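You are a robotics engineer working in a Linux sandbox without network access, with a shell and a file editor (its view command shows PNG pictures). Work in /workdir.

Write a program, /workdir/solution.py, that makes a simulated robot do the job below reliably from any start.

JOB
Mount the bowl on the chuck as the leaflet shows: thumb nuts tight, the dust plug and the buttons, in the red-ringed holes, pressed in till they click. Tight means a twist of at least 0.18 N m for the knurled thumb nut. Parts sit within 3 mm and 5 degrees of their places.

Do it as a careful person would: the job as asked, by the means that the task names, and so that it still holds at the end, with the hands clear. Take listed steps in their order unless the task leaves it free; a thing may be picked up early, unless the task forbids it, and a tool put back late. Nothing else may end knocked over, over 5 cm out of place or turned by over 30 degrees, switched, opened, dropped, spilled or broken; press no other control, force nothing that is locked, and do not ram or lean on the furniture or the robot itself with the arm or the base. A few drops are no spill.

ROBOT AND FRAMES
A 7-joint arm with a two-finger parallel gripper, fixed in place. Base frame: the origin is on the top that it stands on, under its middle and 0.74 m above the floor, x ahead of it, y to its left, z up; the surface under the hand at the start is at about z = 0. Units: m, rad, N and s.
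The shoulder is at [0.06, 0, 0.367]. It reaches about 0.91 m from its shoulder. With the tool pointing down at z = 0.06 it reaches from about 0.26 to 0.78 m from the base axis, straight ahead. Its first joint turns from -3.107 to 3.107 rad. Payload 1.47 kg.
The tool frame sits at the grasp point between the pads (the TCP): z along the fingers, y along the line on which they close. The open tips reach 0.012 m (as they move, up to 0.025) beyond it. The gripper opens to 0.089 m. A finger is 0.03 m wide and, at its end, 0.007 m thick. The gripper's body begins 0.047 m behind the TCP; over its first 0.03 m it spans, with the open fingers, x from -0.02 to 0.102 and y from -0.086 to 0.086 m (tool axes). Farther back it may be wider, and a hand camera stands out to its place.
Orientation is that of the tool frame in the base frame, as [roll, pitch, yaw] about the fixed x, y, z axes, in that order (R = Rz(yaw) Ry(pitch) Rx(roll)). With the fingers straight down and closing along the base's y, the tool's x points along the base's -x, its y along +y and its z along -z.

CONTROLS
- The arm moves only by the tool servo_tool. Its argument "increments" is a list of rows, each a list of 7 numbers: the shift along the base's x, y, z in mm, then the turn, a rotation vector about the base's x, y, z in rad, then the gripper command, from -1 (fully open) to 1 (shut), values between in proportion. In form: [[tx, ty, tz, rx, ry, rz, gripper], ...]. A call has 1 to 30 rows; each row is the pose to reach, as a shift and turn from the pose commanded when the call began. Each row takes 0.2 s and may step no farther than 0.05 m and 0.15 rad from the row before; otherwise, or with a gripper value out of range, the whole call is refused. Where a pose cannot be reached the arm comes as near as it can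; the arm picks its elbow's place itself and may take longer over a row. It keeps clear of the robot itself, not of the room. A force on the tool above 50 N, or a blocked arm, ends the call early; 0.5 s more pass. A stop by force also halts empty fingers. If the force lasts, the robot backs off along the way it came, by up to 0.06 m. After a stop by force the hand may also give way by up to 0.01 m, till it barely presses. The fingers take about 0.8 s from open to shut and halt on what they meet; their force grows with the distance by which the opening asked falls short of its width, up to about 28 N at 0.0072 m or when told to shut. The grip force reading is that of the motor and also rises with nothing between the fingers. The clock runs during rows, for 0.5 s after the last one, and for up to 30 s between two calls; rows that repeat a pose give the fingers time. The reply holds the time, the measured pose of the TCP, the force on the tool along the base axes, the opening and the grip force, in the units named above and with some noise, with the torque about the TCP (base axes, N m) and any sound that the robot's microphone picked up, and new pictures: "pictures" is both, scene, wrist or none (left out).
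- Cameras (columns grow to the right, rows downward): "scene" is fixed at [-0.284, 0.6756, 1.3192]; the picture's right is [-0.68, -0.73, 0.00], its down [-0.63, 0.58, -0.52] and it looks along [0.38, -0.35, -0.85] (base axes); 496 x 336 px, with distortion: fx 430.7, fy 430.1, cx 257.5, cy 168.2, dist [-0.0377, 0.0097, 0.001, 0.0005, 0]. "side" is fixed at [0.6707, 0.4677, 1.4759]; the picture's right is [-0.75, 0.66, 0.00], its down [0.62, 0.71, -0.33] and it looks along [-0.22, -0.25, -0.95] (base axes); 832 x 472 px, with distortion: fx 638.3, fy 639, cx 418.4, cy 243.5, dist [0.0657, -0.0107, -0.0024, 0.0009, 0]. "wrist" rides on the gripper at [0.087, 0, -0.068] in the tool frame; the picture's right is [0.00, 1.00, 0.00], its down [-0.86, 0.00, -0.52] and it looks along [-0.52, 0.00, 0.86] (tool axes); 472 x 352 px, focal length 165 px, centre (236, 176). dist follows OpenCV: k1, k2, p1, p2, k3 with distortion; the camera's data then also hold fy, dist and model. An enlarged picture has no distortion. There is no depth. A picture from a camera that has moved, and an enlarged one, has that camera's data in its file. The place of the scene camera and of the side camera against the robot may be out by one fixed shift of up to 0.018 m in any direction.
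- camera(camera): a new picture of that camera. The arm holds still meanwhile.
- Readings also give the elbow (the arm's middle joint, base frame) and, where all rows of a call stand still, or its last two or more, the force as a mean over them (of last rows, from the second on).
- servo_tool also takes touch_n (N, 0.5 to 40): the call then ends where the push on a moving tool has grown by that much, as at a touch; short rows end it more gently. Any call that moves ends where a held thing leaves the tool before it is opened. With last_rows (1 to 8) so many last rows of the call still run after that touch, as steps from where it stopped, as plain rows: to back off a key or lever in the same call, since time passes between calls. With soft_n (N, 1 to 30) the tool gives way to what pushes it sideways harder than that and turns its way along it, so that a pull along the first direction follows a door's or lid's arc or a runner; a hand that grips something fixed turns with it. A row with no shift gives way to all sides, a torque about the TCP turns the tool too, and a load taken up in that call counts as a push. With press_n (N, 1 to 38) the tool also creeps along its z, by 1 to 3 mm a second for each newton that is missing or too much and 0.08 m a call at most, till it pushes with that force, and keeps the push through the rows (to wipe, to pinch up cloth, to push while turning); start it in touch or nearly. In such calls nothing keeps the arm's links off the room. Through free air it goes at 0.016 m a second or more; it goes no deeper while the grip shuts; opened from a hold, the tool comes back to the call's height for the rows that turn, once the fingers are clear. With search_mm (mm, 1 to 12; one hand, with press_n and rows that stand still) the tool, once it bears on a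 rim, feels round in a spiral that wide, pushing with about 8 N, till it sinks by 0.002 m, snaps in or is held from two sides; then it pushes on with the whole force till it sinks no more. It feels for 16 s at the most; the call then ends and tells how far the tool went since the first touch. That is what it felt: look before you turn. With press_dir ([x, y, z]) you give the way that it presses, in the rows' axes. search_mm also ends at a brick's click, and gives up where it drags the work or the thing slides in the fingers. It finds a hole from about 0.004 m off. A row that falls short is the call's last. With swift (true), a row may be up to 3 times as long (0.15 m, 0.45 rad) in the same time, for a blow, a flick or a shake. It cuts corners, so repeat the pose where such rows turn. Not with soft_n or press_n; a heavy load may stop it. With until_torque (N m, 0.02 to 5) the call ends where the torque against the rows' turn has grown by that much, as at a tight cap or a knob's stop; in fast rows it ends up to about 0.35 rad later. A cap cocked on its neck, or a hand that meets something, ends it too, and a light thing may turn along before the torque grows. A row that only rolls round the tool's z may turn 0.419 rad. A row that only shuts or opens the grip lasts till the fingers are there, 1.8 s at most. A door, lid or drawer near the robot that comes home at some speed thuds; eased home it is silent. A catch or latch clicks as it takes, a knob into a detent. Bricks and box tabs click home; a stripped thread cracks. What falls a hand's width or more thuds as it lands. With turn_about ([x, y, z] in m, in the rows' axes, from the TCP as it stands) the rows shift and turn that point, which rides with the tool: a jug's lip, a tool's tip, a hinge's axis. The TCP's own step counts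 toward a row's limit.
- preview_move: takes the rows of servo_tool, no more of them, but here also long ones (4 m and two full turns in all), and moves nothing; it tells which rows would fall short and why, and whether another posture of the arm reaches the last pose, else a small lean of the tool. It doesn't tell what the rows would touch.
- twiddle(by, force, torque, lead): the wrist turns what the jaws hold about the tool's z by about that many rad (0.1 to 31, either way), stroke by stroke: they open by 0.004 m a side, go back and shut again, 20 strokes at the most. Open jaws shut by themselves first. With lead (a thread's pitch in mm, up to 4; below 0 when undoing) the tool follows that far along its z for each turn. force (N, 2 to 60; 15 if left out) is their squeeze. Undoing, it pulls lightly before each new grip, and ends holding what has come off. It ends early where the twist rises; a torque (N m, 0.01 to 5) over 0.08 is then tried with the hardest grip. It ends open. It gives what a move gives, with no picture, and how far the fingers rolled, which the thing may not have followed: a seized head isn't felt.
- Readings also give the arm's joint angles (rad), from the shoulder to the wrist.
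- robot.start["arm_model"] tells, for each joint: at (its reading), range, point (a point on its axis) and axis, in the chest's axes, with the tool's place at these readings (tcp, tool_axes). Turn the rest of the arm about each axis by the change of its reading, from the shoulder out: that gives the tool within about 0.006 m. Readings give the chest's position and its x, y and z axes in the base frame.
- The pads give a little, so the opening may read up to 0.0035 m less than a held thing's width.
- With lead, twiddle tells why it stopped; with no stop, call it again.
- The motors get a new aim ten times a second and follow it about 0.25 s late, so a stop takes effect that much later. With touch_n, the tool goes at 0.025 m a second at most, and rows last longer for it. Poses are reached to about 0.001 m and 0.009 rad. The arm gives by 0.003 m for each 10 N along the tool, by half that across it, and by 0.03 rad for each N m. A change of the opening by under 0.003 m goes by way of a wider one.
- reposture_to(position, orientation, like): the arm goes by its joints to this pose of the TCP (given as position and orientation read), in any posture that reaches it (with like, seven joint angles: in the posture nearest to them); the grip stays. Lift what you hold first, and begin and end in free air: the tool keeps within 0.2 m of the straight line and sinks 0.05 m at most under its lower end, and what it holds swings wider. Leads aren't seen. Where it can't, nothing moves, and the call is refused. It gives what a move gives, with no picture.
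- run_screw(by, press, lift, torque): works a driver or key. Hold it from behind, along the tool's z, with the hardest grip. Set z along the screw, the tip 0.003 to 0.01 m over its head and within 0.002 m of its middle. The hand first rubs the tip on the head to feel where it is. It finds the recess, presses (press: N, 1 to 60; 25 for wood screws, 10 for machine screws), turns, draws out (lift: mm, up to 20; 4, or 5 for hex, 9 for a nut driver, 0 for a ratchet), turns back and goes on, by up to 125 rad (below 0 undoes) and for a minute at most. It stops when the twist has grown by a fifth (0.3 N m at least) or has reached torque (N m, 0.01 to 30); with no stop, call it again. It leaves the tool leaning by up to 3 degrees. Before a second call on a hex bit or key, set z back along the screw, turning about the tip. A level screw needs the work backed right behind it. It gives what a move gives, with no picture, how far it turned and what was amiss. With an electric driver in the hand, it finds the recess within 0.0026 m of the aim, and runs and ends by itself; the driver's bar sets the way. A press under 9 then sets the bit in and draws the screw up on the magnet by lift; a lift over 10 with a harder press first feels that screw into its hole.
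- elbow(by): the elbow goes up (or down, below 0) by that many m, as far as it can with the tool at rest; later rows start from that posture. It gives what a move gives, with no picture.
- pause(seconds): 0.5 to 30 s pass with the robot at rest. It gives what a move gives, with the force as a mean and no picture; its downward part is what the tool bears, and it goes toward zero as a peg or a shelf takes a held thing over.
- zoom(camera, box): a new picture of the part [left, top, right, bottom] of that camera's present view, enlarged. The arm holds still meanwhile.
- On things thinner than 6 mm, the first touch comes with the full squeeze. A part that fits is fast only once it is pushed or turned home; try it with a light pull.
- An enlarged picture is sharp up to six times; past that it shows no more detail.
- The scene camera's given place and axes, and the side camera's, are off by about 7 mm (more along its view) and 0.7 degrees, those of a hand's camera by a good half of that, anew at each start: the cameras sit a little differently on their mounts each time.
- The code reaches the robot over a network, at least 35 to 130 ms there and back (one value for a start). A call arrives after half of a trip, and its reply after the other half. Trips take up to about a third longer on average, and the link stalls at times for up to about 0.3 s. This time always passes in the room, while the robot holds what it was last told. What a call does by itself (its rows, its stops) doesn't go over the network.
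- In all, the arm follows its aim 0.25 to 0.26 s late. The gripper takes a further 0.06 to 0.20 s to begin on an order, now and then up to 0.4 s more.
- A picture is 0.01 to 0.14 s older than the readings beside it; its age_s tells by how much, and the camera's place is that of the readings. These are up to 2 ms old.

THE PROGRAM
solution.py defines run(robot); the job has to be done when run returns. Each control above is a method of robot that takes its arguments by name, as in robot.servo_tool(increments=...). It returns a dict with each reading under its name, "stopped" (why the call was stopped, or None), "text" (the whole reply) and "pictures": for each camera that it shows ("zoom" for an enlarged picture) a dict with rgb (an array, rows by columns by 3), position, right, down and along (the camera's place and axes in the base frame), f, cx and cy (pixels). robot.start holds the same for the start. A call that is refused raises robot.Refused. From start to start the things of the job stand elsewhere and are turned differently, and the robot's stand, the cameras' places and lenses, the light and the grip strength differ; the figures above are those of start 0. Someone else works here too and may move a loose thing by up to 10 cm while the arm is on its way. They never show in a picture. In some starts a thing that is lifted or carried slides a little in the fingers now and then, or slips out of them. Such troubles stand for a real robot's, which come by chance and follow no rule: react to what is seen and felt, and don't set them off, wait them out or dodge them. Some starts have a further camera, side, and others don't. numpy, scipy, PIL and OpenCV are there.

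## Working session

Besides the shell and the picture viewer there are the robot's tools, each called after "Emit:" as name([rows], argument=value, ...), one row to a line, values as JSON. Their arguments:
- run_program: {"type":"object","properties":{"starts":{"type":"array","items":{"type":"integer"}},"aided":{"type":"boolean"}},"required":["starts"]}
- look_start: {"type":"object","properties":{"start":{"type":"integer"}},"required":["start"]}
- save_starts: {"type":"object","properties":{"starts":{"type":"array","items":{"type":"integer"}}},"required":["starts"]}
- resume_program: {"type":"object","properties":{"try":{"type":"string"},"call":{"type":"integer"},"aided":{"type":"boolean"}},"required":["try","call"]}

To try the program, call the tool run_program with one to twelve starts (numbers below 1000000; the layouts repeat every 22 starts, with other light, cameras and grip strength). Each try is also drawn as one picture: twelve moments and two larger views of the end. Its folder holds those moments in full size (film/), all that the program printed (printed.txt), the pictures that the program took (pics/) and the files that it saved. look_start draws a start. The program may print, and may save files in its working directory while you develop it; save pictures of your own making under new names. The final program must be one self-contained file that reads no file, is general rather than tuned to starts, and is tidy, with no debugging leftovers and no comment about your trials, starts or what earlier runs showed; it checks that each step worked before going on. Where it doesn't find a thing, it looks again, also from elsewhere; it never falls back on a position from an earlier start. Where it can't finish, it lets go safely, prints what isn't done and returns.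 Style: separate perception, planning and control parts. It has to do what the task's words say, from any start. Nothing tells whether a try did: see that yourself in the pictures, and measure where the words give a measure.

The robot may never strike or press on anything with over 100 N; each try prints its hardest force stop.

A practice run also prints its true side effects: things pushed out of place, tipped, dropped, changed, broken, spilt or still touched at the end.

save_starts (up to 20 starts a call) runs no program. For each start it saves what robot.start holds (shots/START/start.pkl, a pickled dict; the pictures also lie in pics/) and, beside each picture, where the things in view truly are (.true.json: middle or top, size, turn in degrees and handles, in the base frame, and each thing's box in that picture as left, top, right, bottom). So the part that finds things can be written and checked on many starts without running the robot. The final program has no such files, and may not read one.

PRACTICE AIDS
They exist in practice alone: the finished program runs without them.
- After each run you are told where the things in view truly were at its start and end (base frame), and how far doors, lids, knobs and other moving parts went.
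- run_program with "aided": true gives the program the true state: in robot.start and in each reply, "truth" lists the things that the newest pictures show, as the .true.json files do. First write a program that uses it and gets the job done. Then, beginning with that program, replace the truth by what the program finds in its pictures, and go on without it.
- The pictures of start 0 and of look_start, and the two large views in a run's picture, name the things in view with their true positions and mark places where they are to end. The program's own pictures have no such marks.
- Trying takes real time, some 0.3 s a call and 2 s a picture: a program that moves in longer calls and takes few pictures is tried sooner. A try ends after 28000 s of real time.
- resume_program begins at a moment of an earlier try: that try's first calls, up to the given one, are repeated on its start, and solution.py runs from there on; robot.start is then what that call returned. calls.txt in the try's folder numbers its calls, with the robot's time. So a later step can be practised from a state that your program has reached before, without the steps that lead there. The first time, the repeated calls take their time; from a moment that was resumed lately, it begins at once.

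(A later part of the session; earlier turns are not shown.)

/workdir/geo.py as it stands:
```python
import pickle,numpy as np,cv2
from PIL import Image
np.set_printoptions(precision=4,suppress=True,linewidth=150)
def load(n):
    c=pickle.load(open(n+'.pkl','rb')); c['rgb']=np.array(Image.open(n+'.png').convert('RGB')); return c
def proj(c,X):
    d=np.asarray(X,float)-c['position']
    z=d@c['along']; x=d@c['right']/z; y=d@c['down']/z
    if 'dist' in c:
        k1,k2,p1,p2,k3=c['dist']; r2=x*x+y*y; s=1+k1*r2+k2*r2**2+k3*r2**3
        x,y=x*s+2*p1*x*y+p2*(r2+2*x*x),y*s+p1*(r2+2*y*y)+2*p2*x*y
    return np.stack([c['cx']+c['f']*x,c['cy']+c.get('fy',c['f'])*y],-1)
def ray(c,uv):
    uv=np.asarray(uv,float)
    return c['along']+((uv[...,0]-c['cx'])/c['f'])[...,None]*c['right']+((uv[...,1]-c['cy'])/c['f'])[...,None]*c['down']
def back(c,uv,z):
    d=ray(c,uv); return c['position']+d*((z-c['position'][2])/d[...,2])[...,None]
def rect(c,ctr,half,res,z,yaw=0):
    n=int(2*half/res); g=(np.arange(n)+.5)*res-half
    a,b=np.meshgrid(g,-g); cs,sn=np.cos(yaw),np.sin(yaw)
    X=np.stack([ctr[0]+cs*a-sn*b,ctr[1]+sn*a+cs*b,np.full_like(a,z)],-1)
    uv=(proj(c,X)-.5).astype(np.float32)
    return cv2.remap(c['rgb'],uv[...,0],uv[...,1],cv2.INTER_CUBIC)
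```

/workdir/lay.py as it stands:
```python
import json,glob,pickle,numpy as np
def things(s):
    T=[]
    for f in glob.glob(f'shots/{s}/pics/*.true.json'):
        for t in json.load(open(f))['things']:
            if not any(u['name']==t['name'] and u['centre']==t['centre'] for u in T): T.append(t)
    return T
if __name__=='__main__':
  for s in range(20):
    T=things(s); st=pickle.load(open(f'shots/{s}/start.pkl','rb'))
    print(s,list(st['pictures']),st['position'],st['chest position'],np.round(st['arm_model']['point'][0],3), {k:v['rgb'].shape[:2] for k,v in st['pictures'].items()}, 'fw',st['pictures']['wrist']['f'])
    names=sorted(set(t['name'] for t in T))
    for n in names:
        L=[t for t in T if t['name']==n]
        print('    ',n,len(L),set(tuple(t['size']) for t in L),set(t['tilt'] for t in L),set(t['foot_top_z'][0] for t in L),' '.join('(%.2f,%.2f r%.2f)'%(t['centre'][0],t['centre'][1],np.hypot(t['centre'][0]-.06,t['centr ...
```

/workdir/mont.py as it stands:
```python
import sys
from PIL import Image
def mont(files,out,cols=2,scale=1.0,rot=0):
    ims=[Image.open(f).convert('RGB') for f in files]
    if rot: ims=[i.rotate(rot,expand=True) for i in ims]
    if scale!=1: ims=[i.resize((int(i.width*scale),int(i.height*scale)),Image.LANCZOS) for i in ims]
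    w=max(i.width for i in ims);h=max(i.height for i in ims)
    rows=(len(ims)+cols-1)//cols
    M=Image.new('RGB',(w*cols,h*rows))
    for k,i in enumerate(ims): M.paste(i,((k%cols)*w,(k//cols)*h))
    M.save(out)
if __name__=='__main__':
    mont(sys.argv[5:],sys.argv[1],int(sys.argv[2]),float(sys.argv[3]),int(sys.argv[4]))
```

View /workdir/tmp/m.png

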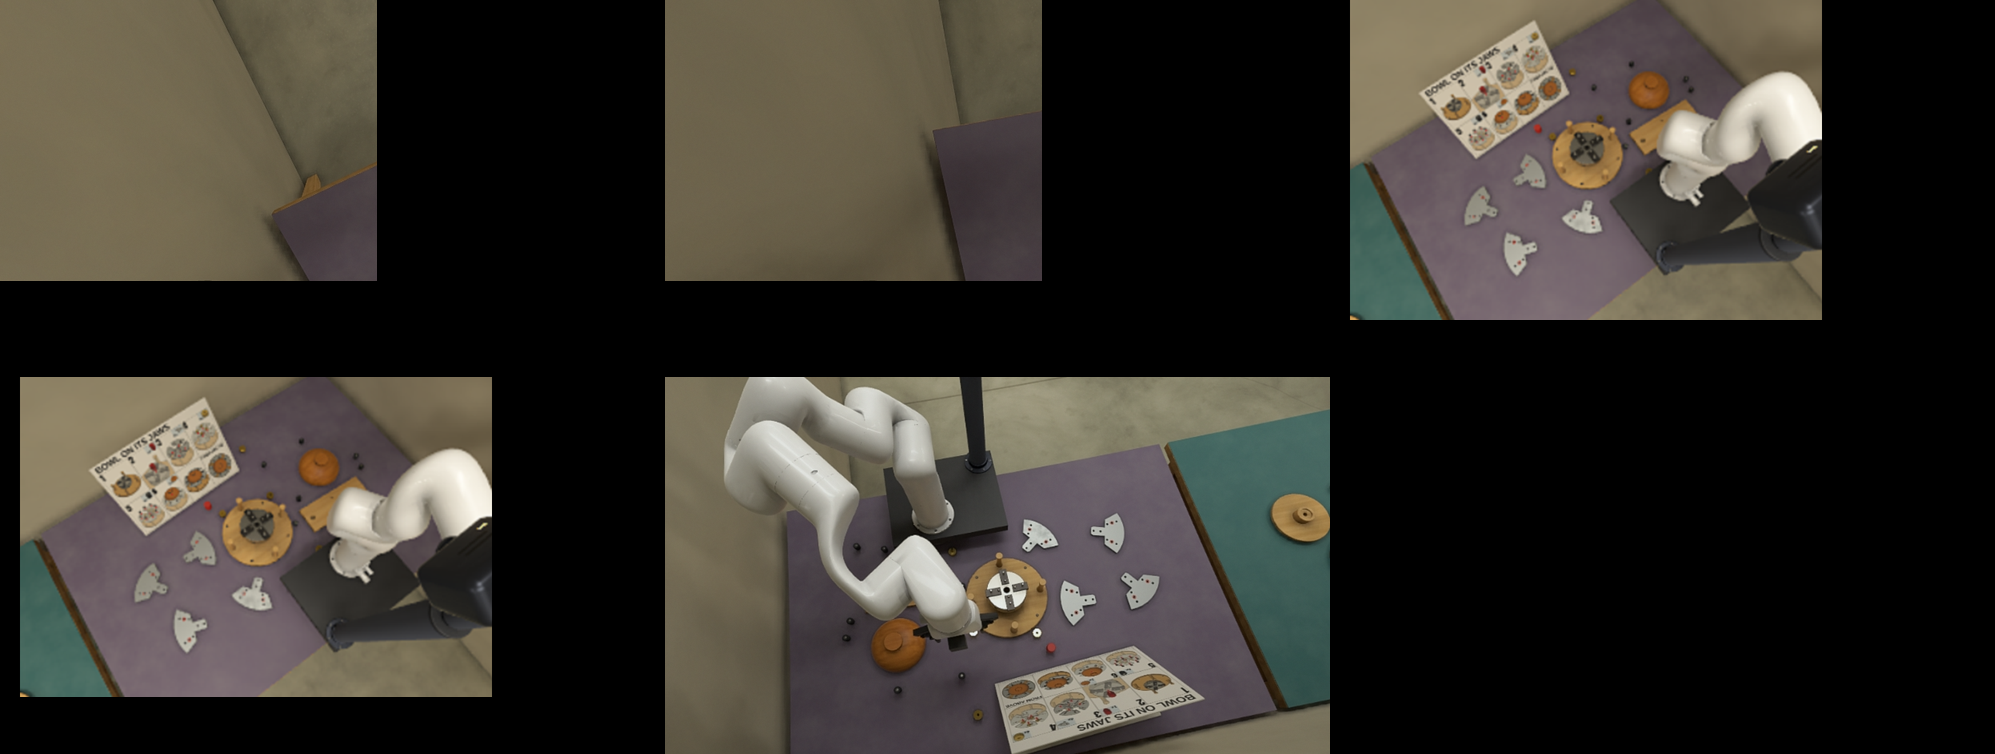

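View /workdir/tmp/m2.png

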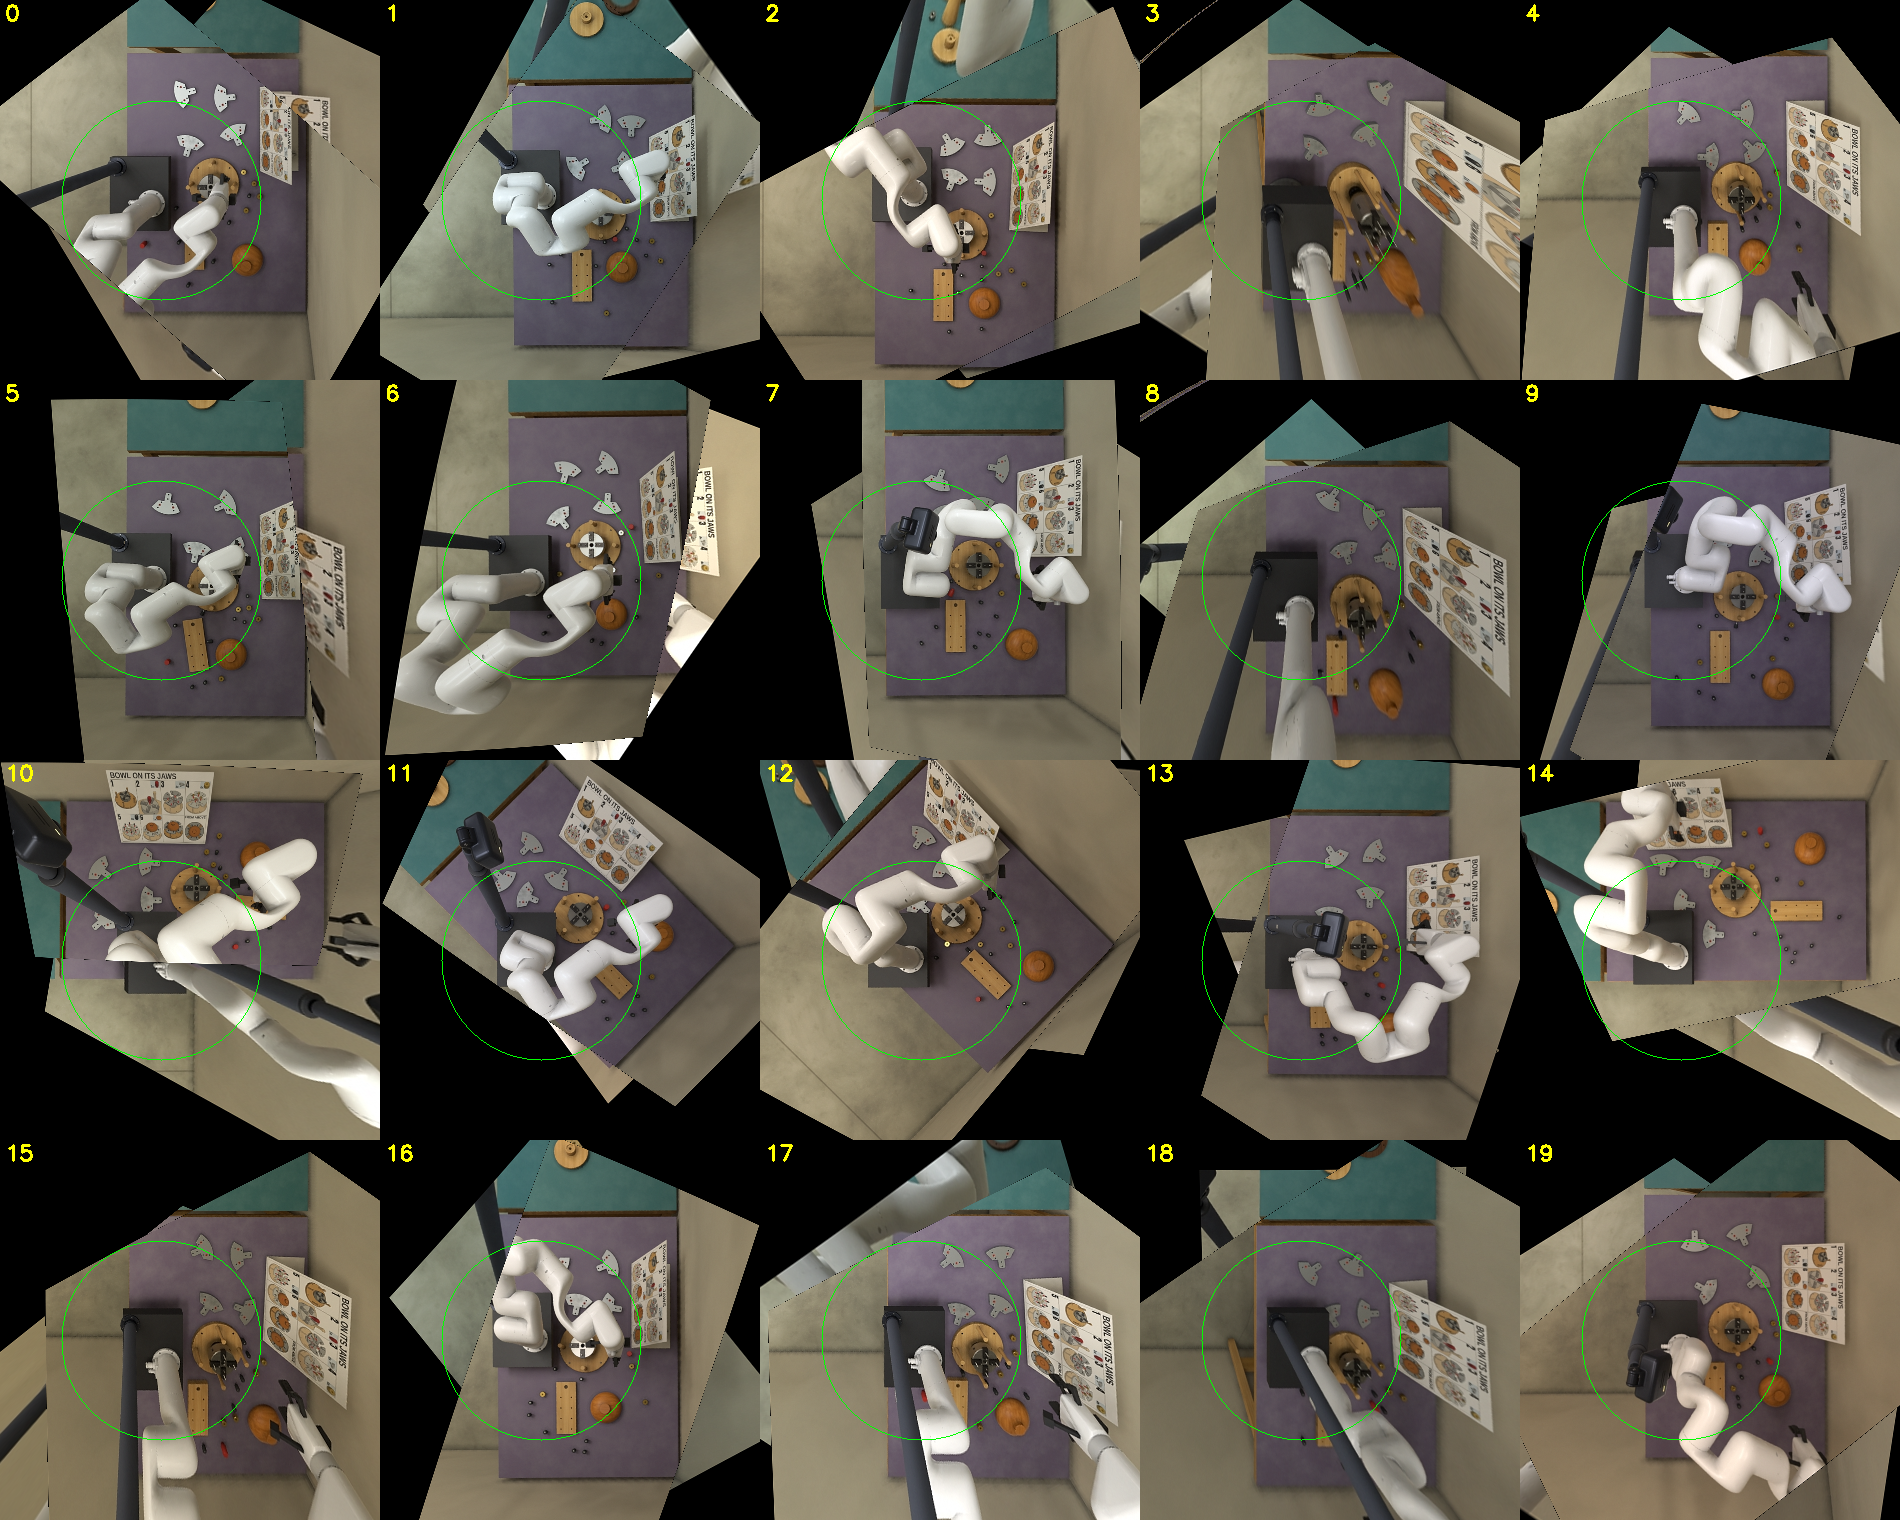

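```bash
cd /workdir; cat > col0.py <<'EOF'
from geo import *
from lay import things
def lc(rgb):
    L=np.log(rgb.astype(float)+4); return np.stack([L[...,0]-L[...,1],L[...,2]-L[...,1],L.mean(-1)],-1)
for s in range(20):
    P=pickle.load(open(f'shots/{s}/start.pkl','rb'))['pictures']
    out=[]
    for cam in ('wrist','scene','side'):
        c=P[cam]; F=lc(cv2.GaussianBlur(c['rgb'],(0,0),1))
        m=(F[...,0]+F[...,1]>0.15)&(F[...,1]>-0.02)&(F[...,2]>3.4)&(F[...,0]<0.6)
        t=np.median(F[m],0); out.append('%s n=%.2f %s sd %s'%(cam,m.mean(),t.round(2),(1.48*np.median(np.abs(F[m]-t),0)).round(2)))
    print(s,' | '.join(out))
EOF
python3 col0.py; python3 mont.py tmp/m.png 5 0.8 0 shots/{0,1,2,3,4,5,6,7,8,9,10,11,12,13,14,15,16,17,18,19}/pics/000_wrist.png
```

```text
0 wrist n=0.38 [0.13 0.1  4.6 ] sd [0.02 0.02 0.24] | scene n=0.25 [0.15 0.1  4.55] sd [0.01 0.02 0.17] | side n=0.29 [0.11 0.11 4.48] sd [0.02 0.01 0.29]
1 wrist n=0.34 [0.1  0.11 4.53] sd [0.01 0.02 0.21] | scene n=0.29 [0.09 0.12 4.48] sd [0.01 0.02 0.13] | side n=0.26 [0.05 0.14 4.52] sd [0.01 0.02 0.17]
2 wrist n=0.37 [0.15 0.08 4.51] sd [0.01 0.02 0.13] | scene n=0.32 [0.08 0.11 4.49] sd [0.01 0.02 0.15] | side n=0.24 [0.15 0.06 4.52] sd [0.01 0.02 0.13]
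3 wrist n=0.30 [0.16 0.07 4.42] sd [0.01 0.02 0.12] | scene n=0.25 [0.12 0.07 4.56] sd [0.02 0.01 0.19] | side n=0.26 [0.13 0.09 4.65] sd [0.01 0.02 0.08]
4 wrist n=0.37 [0.14 0.09 4.48] sd [0.01 0.02 0.09] | scene n=0.34 [0.12 0.09 4.64] sd [0.02 0.01 0.26] | side n=0.26 [0.13 0.1  4.69] sd [0.01 0.02 0.15]
5 wrist n=0.36 [0.14 0.06 4.39] sd [0.02 0.02 0.18] | scene n=0.20 [0.14 0.08 4.51] sd [0.01 0.02 0.19] | side n=0.27 [0.1  0.08 4.34] sd [0.01 0.01 0.21]
6 wrist n=0.32 [0.14 0.05 4.33] sd [0.01 0.02 0.18] | scene n=0.29 [0.15 0.04 4.93] sd [0.01 0.01 0.17] | side n=0.29 [0.11 0.09 4.43] sd [0.01 0.02 0.25]
7 wrist n=0.38 [0.12 0.1  4.39] sd [0.01 0.02 0.14] | scene n=0.23 [0.11 0.12 4.61] sd [0.01 0.02 0.15] | side n=0.25 [0.1  0.11 4.46] sd [0.01 0.02 0.19]
8 wrist n=0.37 [0.13 0.1  4.47] sd [0.01 0.02 0.1 ] | scene n=0.27 [0.07 0.11 4.52] sd [0.01 0.01 0.23] | side n=0.20 [0.12 0.11 4.46] sd [0.01 0.02 0.14]
9 wrist n=0.36 [0.11 0.11 4.36] sd [0.01 0.02 0.12] | scene n=0.28 [0.12 0.12 4.57] sd [0.01 0.02 0.14] | side n=0.26 [0.11 0.18 4.38] sd [0.01 0.02 0.14]
10 wrist n=0.29 [0.23 0.   4.44] sd [0.01 0.02 0.15] | scene n=0.25 [0.12 0.08 4.59] sd [0.01 0.01 0.16] | side n=0.34 [0.14 0.06 4.47] sd [0.01 0.02 0.14]
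11 wrist n=0.36 [0.12 0.12 4.45] sd [0.01 0.02 0.21] | scene n=0.51 [0.17 0.08 4.58] sd [0.01 0.02 0.18] | side n=0.27 [0.12 0.13 4.45] sd [0.01 0.02 0.22]
12 wrist n=0.27 [0.13 0.06 4.45] sd [0.01 0.02 0.11] | scene n=0.31 [0.14 0.09 4.4 ] sd [0.02 0.02 0.21] | side n=0.21 [0.15 0.06 4.44] sd [0.01 0.02 0.19]
13 wrist n=0.40 [0.17 0.05 4.66] sd [0.01 0.02 0.19] | scene n=0.43 [0.16 0.06 4.27] sd [0.02 0.02 0.26] | side n=0.25 [0.14 0.11 4.5 ] sd [0.01 0.02 0.19]
14 wrist n=0.22 [0.12 0.07 4.57] sd [0.01 0.02 0.11] | scene n=0.25 [0.16 0.08 4.52] sd [0.01 0.02 0.15] | side n=0.28 [0.16 0.07 4.55] sd [0.01 0.02 0.14]
15 wrist n=0.33 [0.13 0.06 4.47] sd [0.02 0.01 0.16] | scene n=0.18 [0.15 0.03 4.49] sd [0.01 0.01 0.1 ] | side n=0.19 [0.16 0.04 4.5 ] sd [0.01 0.02 0.16]
16 wrist n=0.36 [0.08 0.15 4.52] sd [0.01 0.02 0.11] | scene n=0.29 [0.05 0.14 4.43] sd [0.01 0.02 0.14] | side n=0.30 [0.14 0.08 4.5 ] sd [0.01 0.02 0.14]
17 wrist n=0.36 [0.11 0.11 4.84] sd [0.02 0.02 0.19] | scene n=0.29 [0.07 0.12 4.35] sd [0.01 0.02 0.14] | side n=0.20 [0.12 0.12 4.73] sd [0.01 0.02 0.16]
18 wrist n=0.41 [0.12 0.12 4.29] sd [0.01 0.02 0.13] | scene n=0.27 [0.11 0.1  4.29] sd [0.01 0.02 0.19] | side n=0.13 [0.12 0.12 4.46] sd [0.01 0.02 0.14]
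19 wrist n=0.27 [0.14 0.08 4.26] sd [0.01 0.02 0.12] | scene n=0.26 [0.14 0.09 4.49] sd [0.02 0.01 0.25] | side n=0.20 [0.19 0.06 4.44] sd [0.02 0.02 0.14]
```

View /workdir/tmp/m.png

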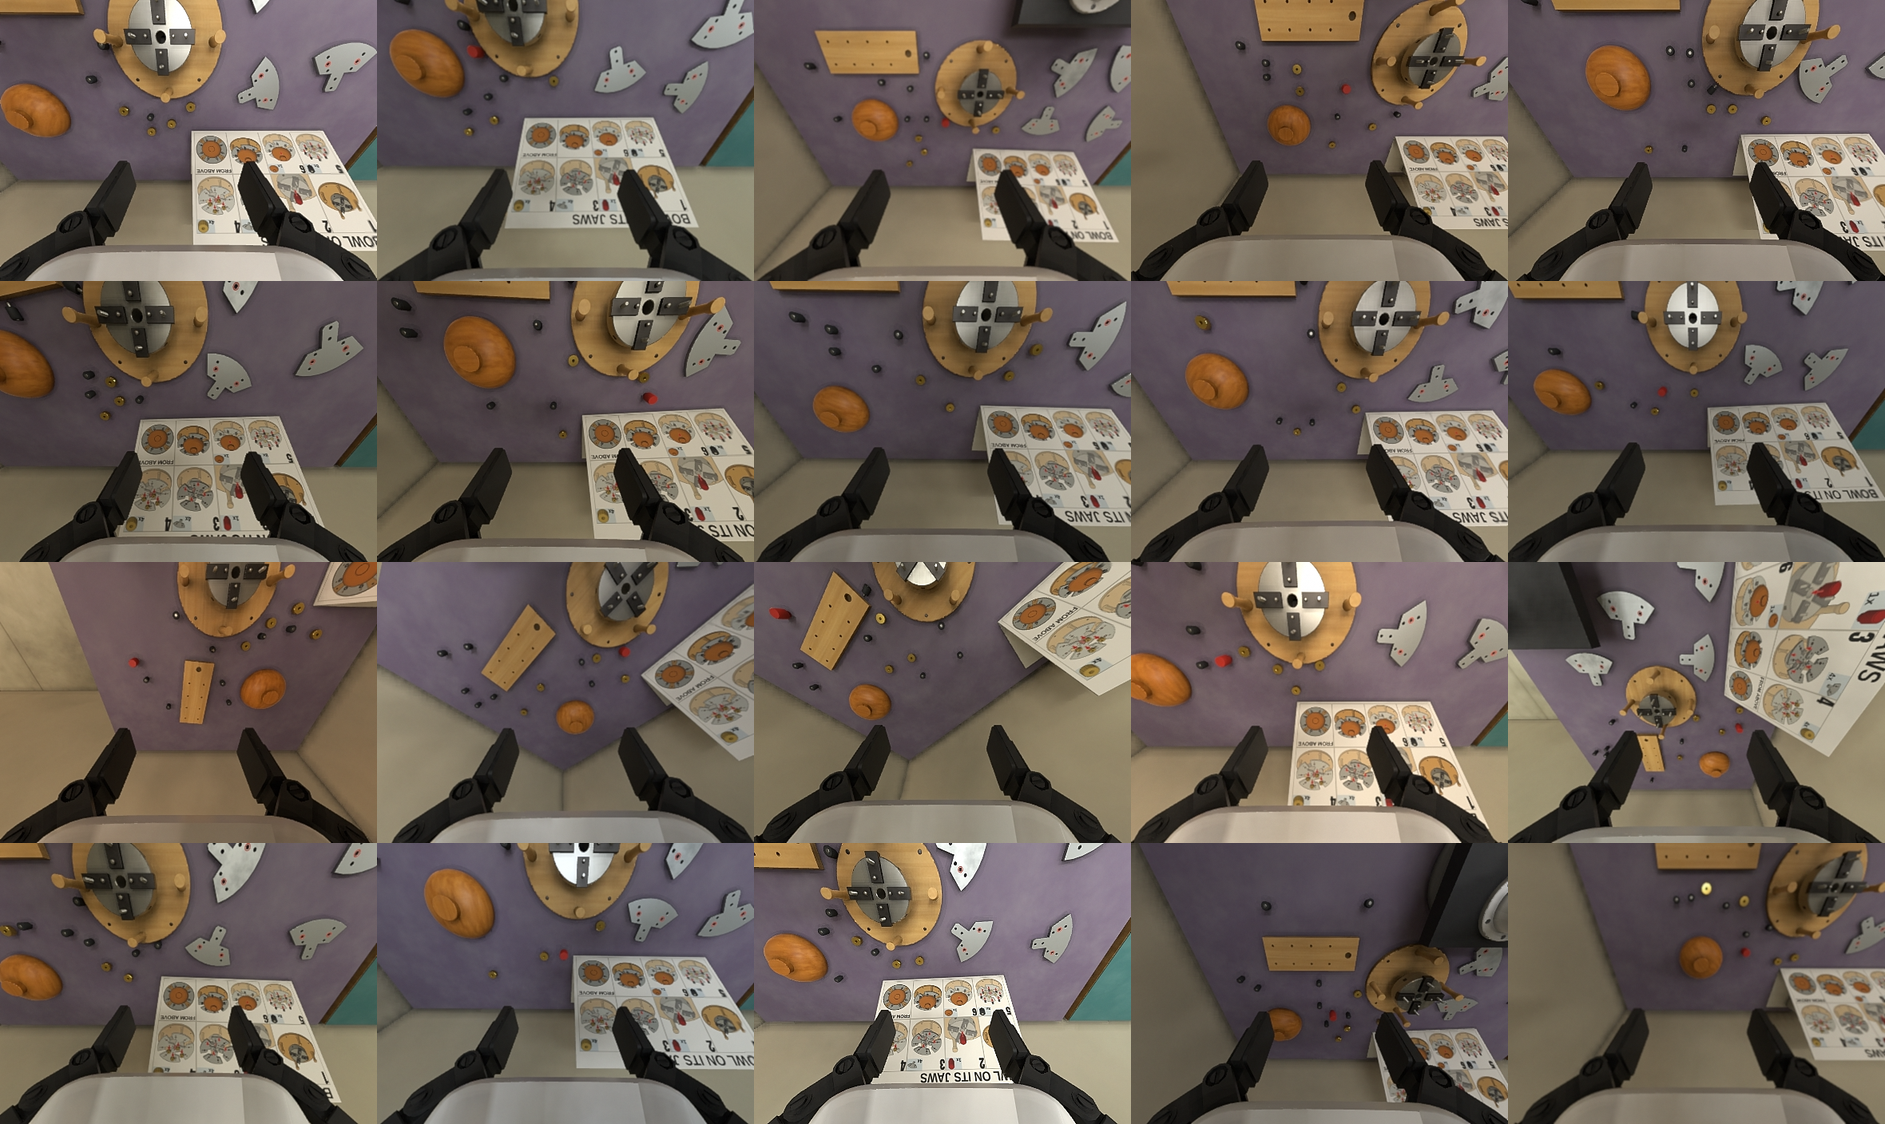

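```bash
cd /workdir && ls && cat explib.py && cat geo.py && cat lay.py
```

```text
ba0.py
ba1.py
col0.py
exp1.py
explib.py
geo.py
kin0.py
lay.py
meas1.py
mont.py
mosaic0.py
pics
runs
shots
solution.py
start0
tmp
import numpy as np, pickle, cv2
from PIL import Image
from scipy.spatial.transform import Rotation as Rot
np.set_printoptions(precision=4,suppress=True,linewidth=150)
def Rdown(yaw, pitch=0.0):
    return Rot.from_euler('z',yaw).as_matrix()@Rot.from_euler('y',pitch).as_matrix()@np.diag([-1.,1,-1])
def gcmd(w): return float(np.clip(1-2*w/0.0889,-1,1))
class A:
    def __init__(s,robot,g=-1):
        s.r=robot; s.g=g; s.m=robot.start.get('arm_model',MODEL); s.note(robot.start)
    def note(s,r):
        s.last=r; s.p=np.array(r['position']); s.R=Rot.from_euler('xyz',r['orientation']).as_matrix(); s.q=np.array(r['joint angles']); return r
    def show(s,tag=''):
        r=s.last; print(tag,{k:v for k,v in r.items() if k not in('text','pictures','truth','elbow','chest position','chest axes','joint angles','clock') and not k.startswith('joints')})
    def fk(s,q):
        m=s.m; R=np.eye(3); t=np.zeros(3); P=[];Ax=[]; ch=np.array([0,0,0.367])
        for a,p,d in zip(m['axis'],m['point'],np.array(q)-m['at']):
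            a=np.array(a)/np.linalg.norm(a); p=np.array(p); P.append(R@p+t+ch); Ax.append(R@a)
            Q=Rot.from_rotvec(a*d).as_matrix(); t=R@(p-Q@p)+t; R=R@Q
        return np.array(P),np.array(Ax),R@m['tcp']+t+ch,R@np.array(m['tool_axes']).T
    def ik(s,p,R):
        w=p-0.25*R[:,2]; az=np.arctan2(w[1],w[0]-.06); psi=np.arctan2(-R[0,1],R[1,1])
        q=np.array([az,0.2,0,1.9,0,1.0,(az-psi+2*np.pi)%(2*np.pi)-np.pi])
        for _ in range(60):
            P,Ax,t,Q=s.fk(q); e=np.r_[p-t,0.3*Rot.from_matrix(R@Q.T).as_rotvec()]
            J=np.r_[np.cross(Ax,t-P).T,0.3*Ax.T]; J[:,2]=0
            q+=np.clip(J.T@np.linalg.solve(J@J.T+1e-4*np.eye(6),e),-.3,.3)
        return q
    def rep(s,p,R):
        p=np.array(p,float); q=s.ik(p,R)
        return s.note(s.r.reposture_to(position=p.tolist(),orientation=Rot.from_matrix(R).as_euler('xyz').tolist(),like=q.tolist()))
    def rows(s,poses,g=None,**kw):
        if g is not None: s.g=g
        rows=[[*map(float,(p-s.p)*1000),*map(float,Rot.from_matrix(R@s.R.T).as_rotvec()),s.g] for p,R in poses]
        r=s.note(s.r.servo_tool(increments=rows,**kw))
        if r['stopped']: print('stopped',r['stopped'])
        return r
    def go(s,p,R=None,g=None,step=0.04,**kw):
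        p=np.array(p,float); R=s.R if R is None else R
        d=p-s.p; w=Rot.from_matrix(R@s.R.T).as_rotvec()
        n=int(max(1,np.ceil(np.linalg.norm(d)/step),np.ceil(np.linalg.norm(w)/0.13)))
        if n>29:
            s.go(s.p+d/2,Rot.from_rotvec(w/2).as_matrix()@s.R,g,step,**kw); return s.go(p,R,g,step,**kw)
        return s.rows([(s.p+d*k/n,Rot.from_rotvec(w*k/n).as_matrix()@s.R) for k in range(1,n+1)],g,**kw)
    def fine(s,p,R,n=3,verbose=False):
        for _ in range(n):
            s.go(p,R); e=(np.array(p)-s.p)*1000; w=Rot.from_matrix(R@s.R.T).as_rotvec()
            if verbose: print('   err',e,w)
            if np.abs(e).max()<0.2 and np.abs(w).max()<0.0025: break
    def travel(s,p,psi,tilt=0,g=None):
        p=np.array(p,float)
        def par(p,psi,t):
            az=np.arctan2(p[1],p[0]-.06); return np.array([az,np.hypot(p[0]-.06,p[1]),p[2],(psi-az)%(2*np.pi),t])
        psi0=np.arctan2(-s.R[0,1],s.R[1,1]); t0=np.arctan2(s.R[2,0],-s.R[2,2])
        a=par(s.p,psi0,t0); b=par(p,psi,tilt); d=b-a
        n=int(np.ceil(max(1,np.hypot(np.hypot(d[0]*max(a[1],b[1]),d[1]),d[2])/0.04,np.hypot(d[0]+d[3],d[4])/0.13)))
        P=[]
        for k in range(1,n+1):
            x=a+d*k/n; P.append((np.array([.06+x[1]*np.cos(x[0]),x[1]*np.sin(x[0]),x[2]]),Rdown(x[0]+x[3],x[4])))
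        for i in range(0,n,22): r=s.rows(P[i:i+22],g)
        return r
    def grip(s,g,n=1):
        s.g=g; return s.note(s.r.servo_tool(increments=[[0,0,0,0,0,0,g]]*n))
    def cam(s,name,cam='wrist'):
        r=s.r.camera(camera=cam); p=r['pictures'][cam]; s.save(p,name); return p
    def save(s,p,name):
        Image.fromarray(p['rgb']).save(name+'.png')
        pickle.dump({k:v for k,v in p.items() if k!='rgb'},open(name+'.pkl','wb'))
    def zoom(s,name,box,cam='wrist'):
        r=s.r.zoom(camera=cam,box=[float(b) for b in box]); p=r['pictures']['zoom']; s.save(p,name); return p
    def wcam(s):
        return dict(position=s.p+s.R@[0.087,0,-0.068],right=s.R@[0,1,0],down=s.R@[-.857,0,-.516],along=s.R@[-.516,0,.857],f=164.7,cx=236,cy=176)
    def zoom_at(s,name,X,z=6,cam='wrist'):
        base=s.wcam() if cam=='wrist' else START[cam]
        u,v=proj(base,X); H,W={'wrist':(352,472),'scene':(336,496),'side':(472,832)}[cam]; w,h=W/z/2,H/z/2
        u=np.clip(u,w,W-w); v=np.clip(v,h,H-h)
        return s.zoom(name,[u-w,v-h,u+w,v+h],cam)
START={}
def proj(c,X):
    d=np.array(X)-c['position']
    return np.array([c['cx']+c['f']*d@c['right']/(d@c['along']),c['cy']+c['f']*d@c['down']/(d@c['along'])])
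def tip(w): return 0.055*np.sqrt(1-((w-0.018)/0.11)**2)-0.0299
def brief(a,tag=''):
    r=a.last; skip=('text','pictures','truth','elbow','chest position','chest axes','joint angles','clock','stopped','position','orientation','force','moment','grip_width','grip_force','mean force','stops so far')
    print(tag,'p',a.p,'F',r.get('mean force',r['force']),'M',r['moment'],'w',r['grip_width'],r['grip_force'],{k:v for k,v in r.items() if k not in skip and not k.startswith('joints') and not k.startswith('stopped in')})
def raw(a,rows,**kw):
    r=a.note(a.r.servo_tool(increments=[[*map(float,d),0,0,0,a.g] for d in rows],**kw))
    if r['stopped']: print('stopped',r['stopped'][:200])
    return r
MODEL={'at': [1.62892, -0.58521, -1.16152, 2.26003, -0.57439, 1.20201, -2.374], 'range': [[-3.05433, 3.05433], [-2.02458, 2.05949], [-3.05433, 3.05433], [-0.05236, 3.15905], [-3.05433, 3.05433], [-1.65806, 3.10669], [-3.05433, 3.05433]], 'point': [[0.06, 0.0, 0.0], [0.06, 0.0, 0.0], [0.0694, -0.1616, 0.2443], [0.1165, -0.1414, 0.2558], [0.3926, 0.0663, 0.193], [0.3926, 0.0663, 0.193], [0.4473, 0.1191, 0.096]], 'axis': [[0.0, 0.0, 1.0], [-0.9983, -0.0581, 0.0], [0.0321, -0.5514, 0.8336], [-0.4417, 0.7404, 0.5067], [0.6715, 0.6474, -0.3605], [-0.6941, 0.7199, -0.0001], [0.0, -0.0001, -1.0]], 'slides': [False, False, False, False, False, False, False], 'tcp': [0.4473, 0.1191, -0.0538], 'tool_axes': [[-1.0, 0.0005, 0.0], [0.0005, 1.0, -0.0001], [0.0, -0.0001, -1.0]]}
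import pickle,numpy as np,cv2
from PIL import Image
np.set_printoptions(precision=4,suppress=True,linewidth=150)
def load(n):
    c=pickle.load(open(n+'.pkl','rb')); c['rgb']=np.array(Image.open(n+'.png').convert('RGB')); return c
def proj(c,X):
    d=np.asarray(X,float)-c['position']
    z=d@c['along']; x=d@c['right']/z; y=d@c['down']/z
    if 'dist' in c:
        k1,k2,p1,p2,k3=c['dist']; r2=x*x+y*y; s=1+k1*r2+k2*r2**2+k3*r2**3
        x,y=x*s+2*p1*x*y+p2*(r2+2*x*x),y*s+p1*(r2+2*y*y)+2*p2*x*y
    return np.stack([c['cx']+c['f']*x,c['cy']+c.get('fy',c['f'])*y],-1)
def ray(c,uv):
    uv=np.asarray(uv,float)
    return c['along']+((uv[...,0]-c['cx'])/c['f'])[...,None]*c['right']+((uv[...,1]-c['cy'])/c['f'])[...,None]*c['down']
def back(c,uv,z):
    d=ray(c,uv); return c['position']+d*((z-c['position'][2])/d[...,2])[...,None]
def rect(c,ctr,half,res,z,yaw=0):
    n=int(2*half/res); g=(np.arange(n)+.5)*res-half
    a,b=np.meshgrid(g,-g); cs,sn=np.cos(yaw),np.sin(yaw)
    X=np.stack([ctr[0]+cs*a-sn*b,ctr[1]+sn*a+cs*b,np.full_like(a,z)],-1)
    uv=(proj(c,X)-.5).astype(np.float32)
    return cv2.remap(c['rgb'],uv[...,0],uv[...,1],cv2.INTER_CUBIC)
import json,glob,pickle,numpy as np
def things(s):
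    T=[]
    for f in glob.glob(f'shots/{s}/pics/*.true.json'):
        for t in json.load(open(f))['things']:
            if not any(u['name']==t['name'] and u['centre']==t['centre'] for u in T): T.append(t)
    return T
if __name__=='__main__':
  for s in range(20):
    T=things(s); st=pickle.load(open(f'shots/{s}/start.pkl','rb'))
    print(s,list(st['pictures']),st['position'],st['chest position'],np.round(st['arm_model']['point'][0],3), {k:v['rgb'].shape[:2] for k,v in st['pictures'].items()}, 'fw',st['pictures']['wrist']['f'])
    names=sorted(set(t['name'] for t in T))
    for n in names:
        L=[t for t in T if t['name']==n]
        print('    ',n,len(L),set(tuple(t['size']) for t in L),set(t['tilt'] for t in L),set(t['foot_top_z'][0] for t in L),' '.join('(%.2f,%.2f r%.2f)'%(t['centre'][0],t['centre'][1],np.hypot(t['centre'][0]-.06,t['centre'][1])) for t in L))
```

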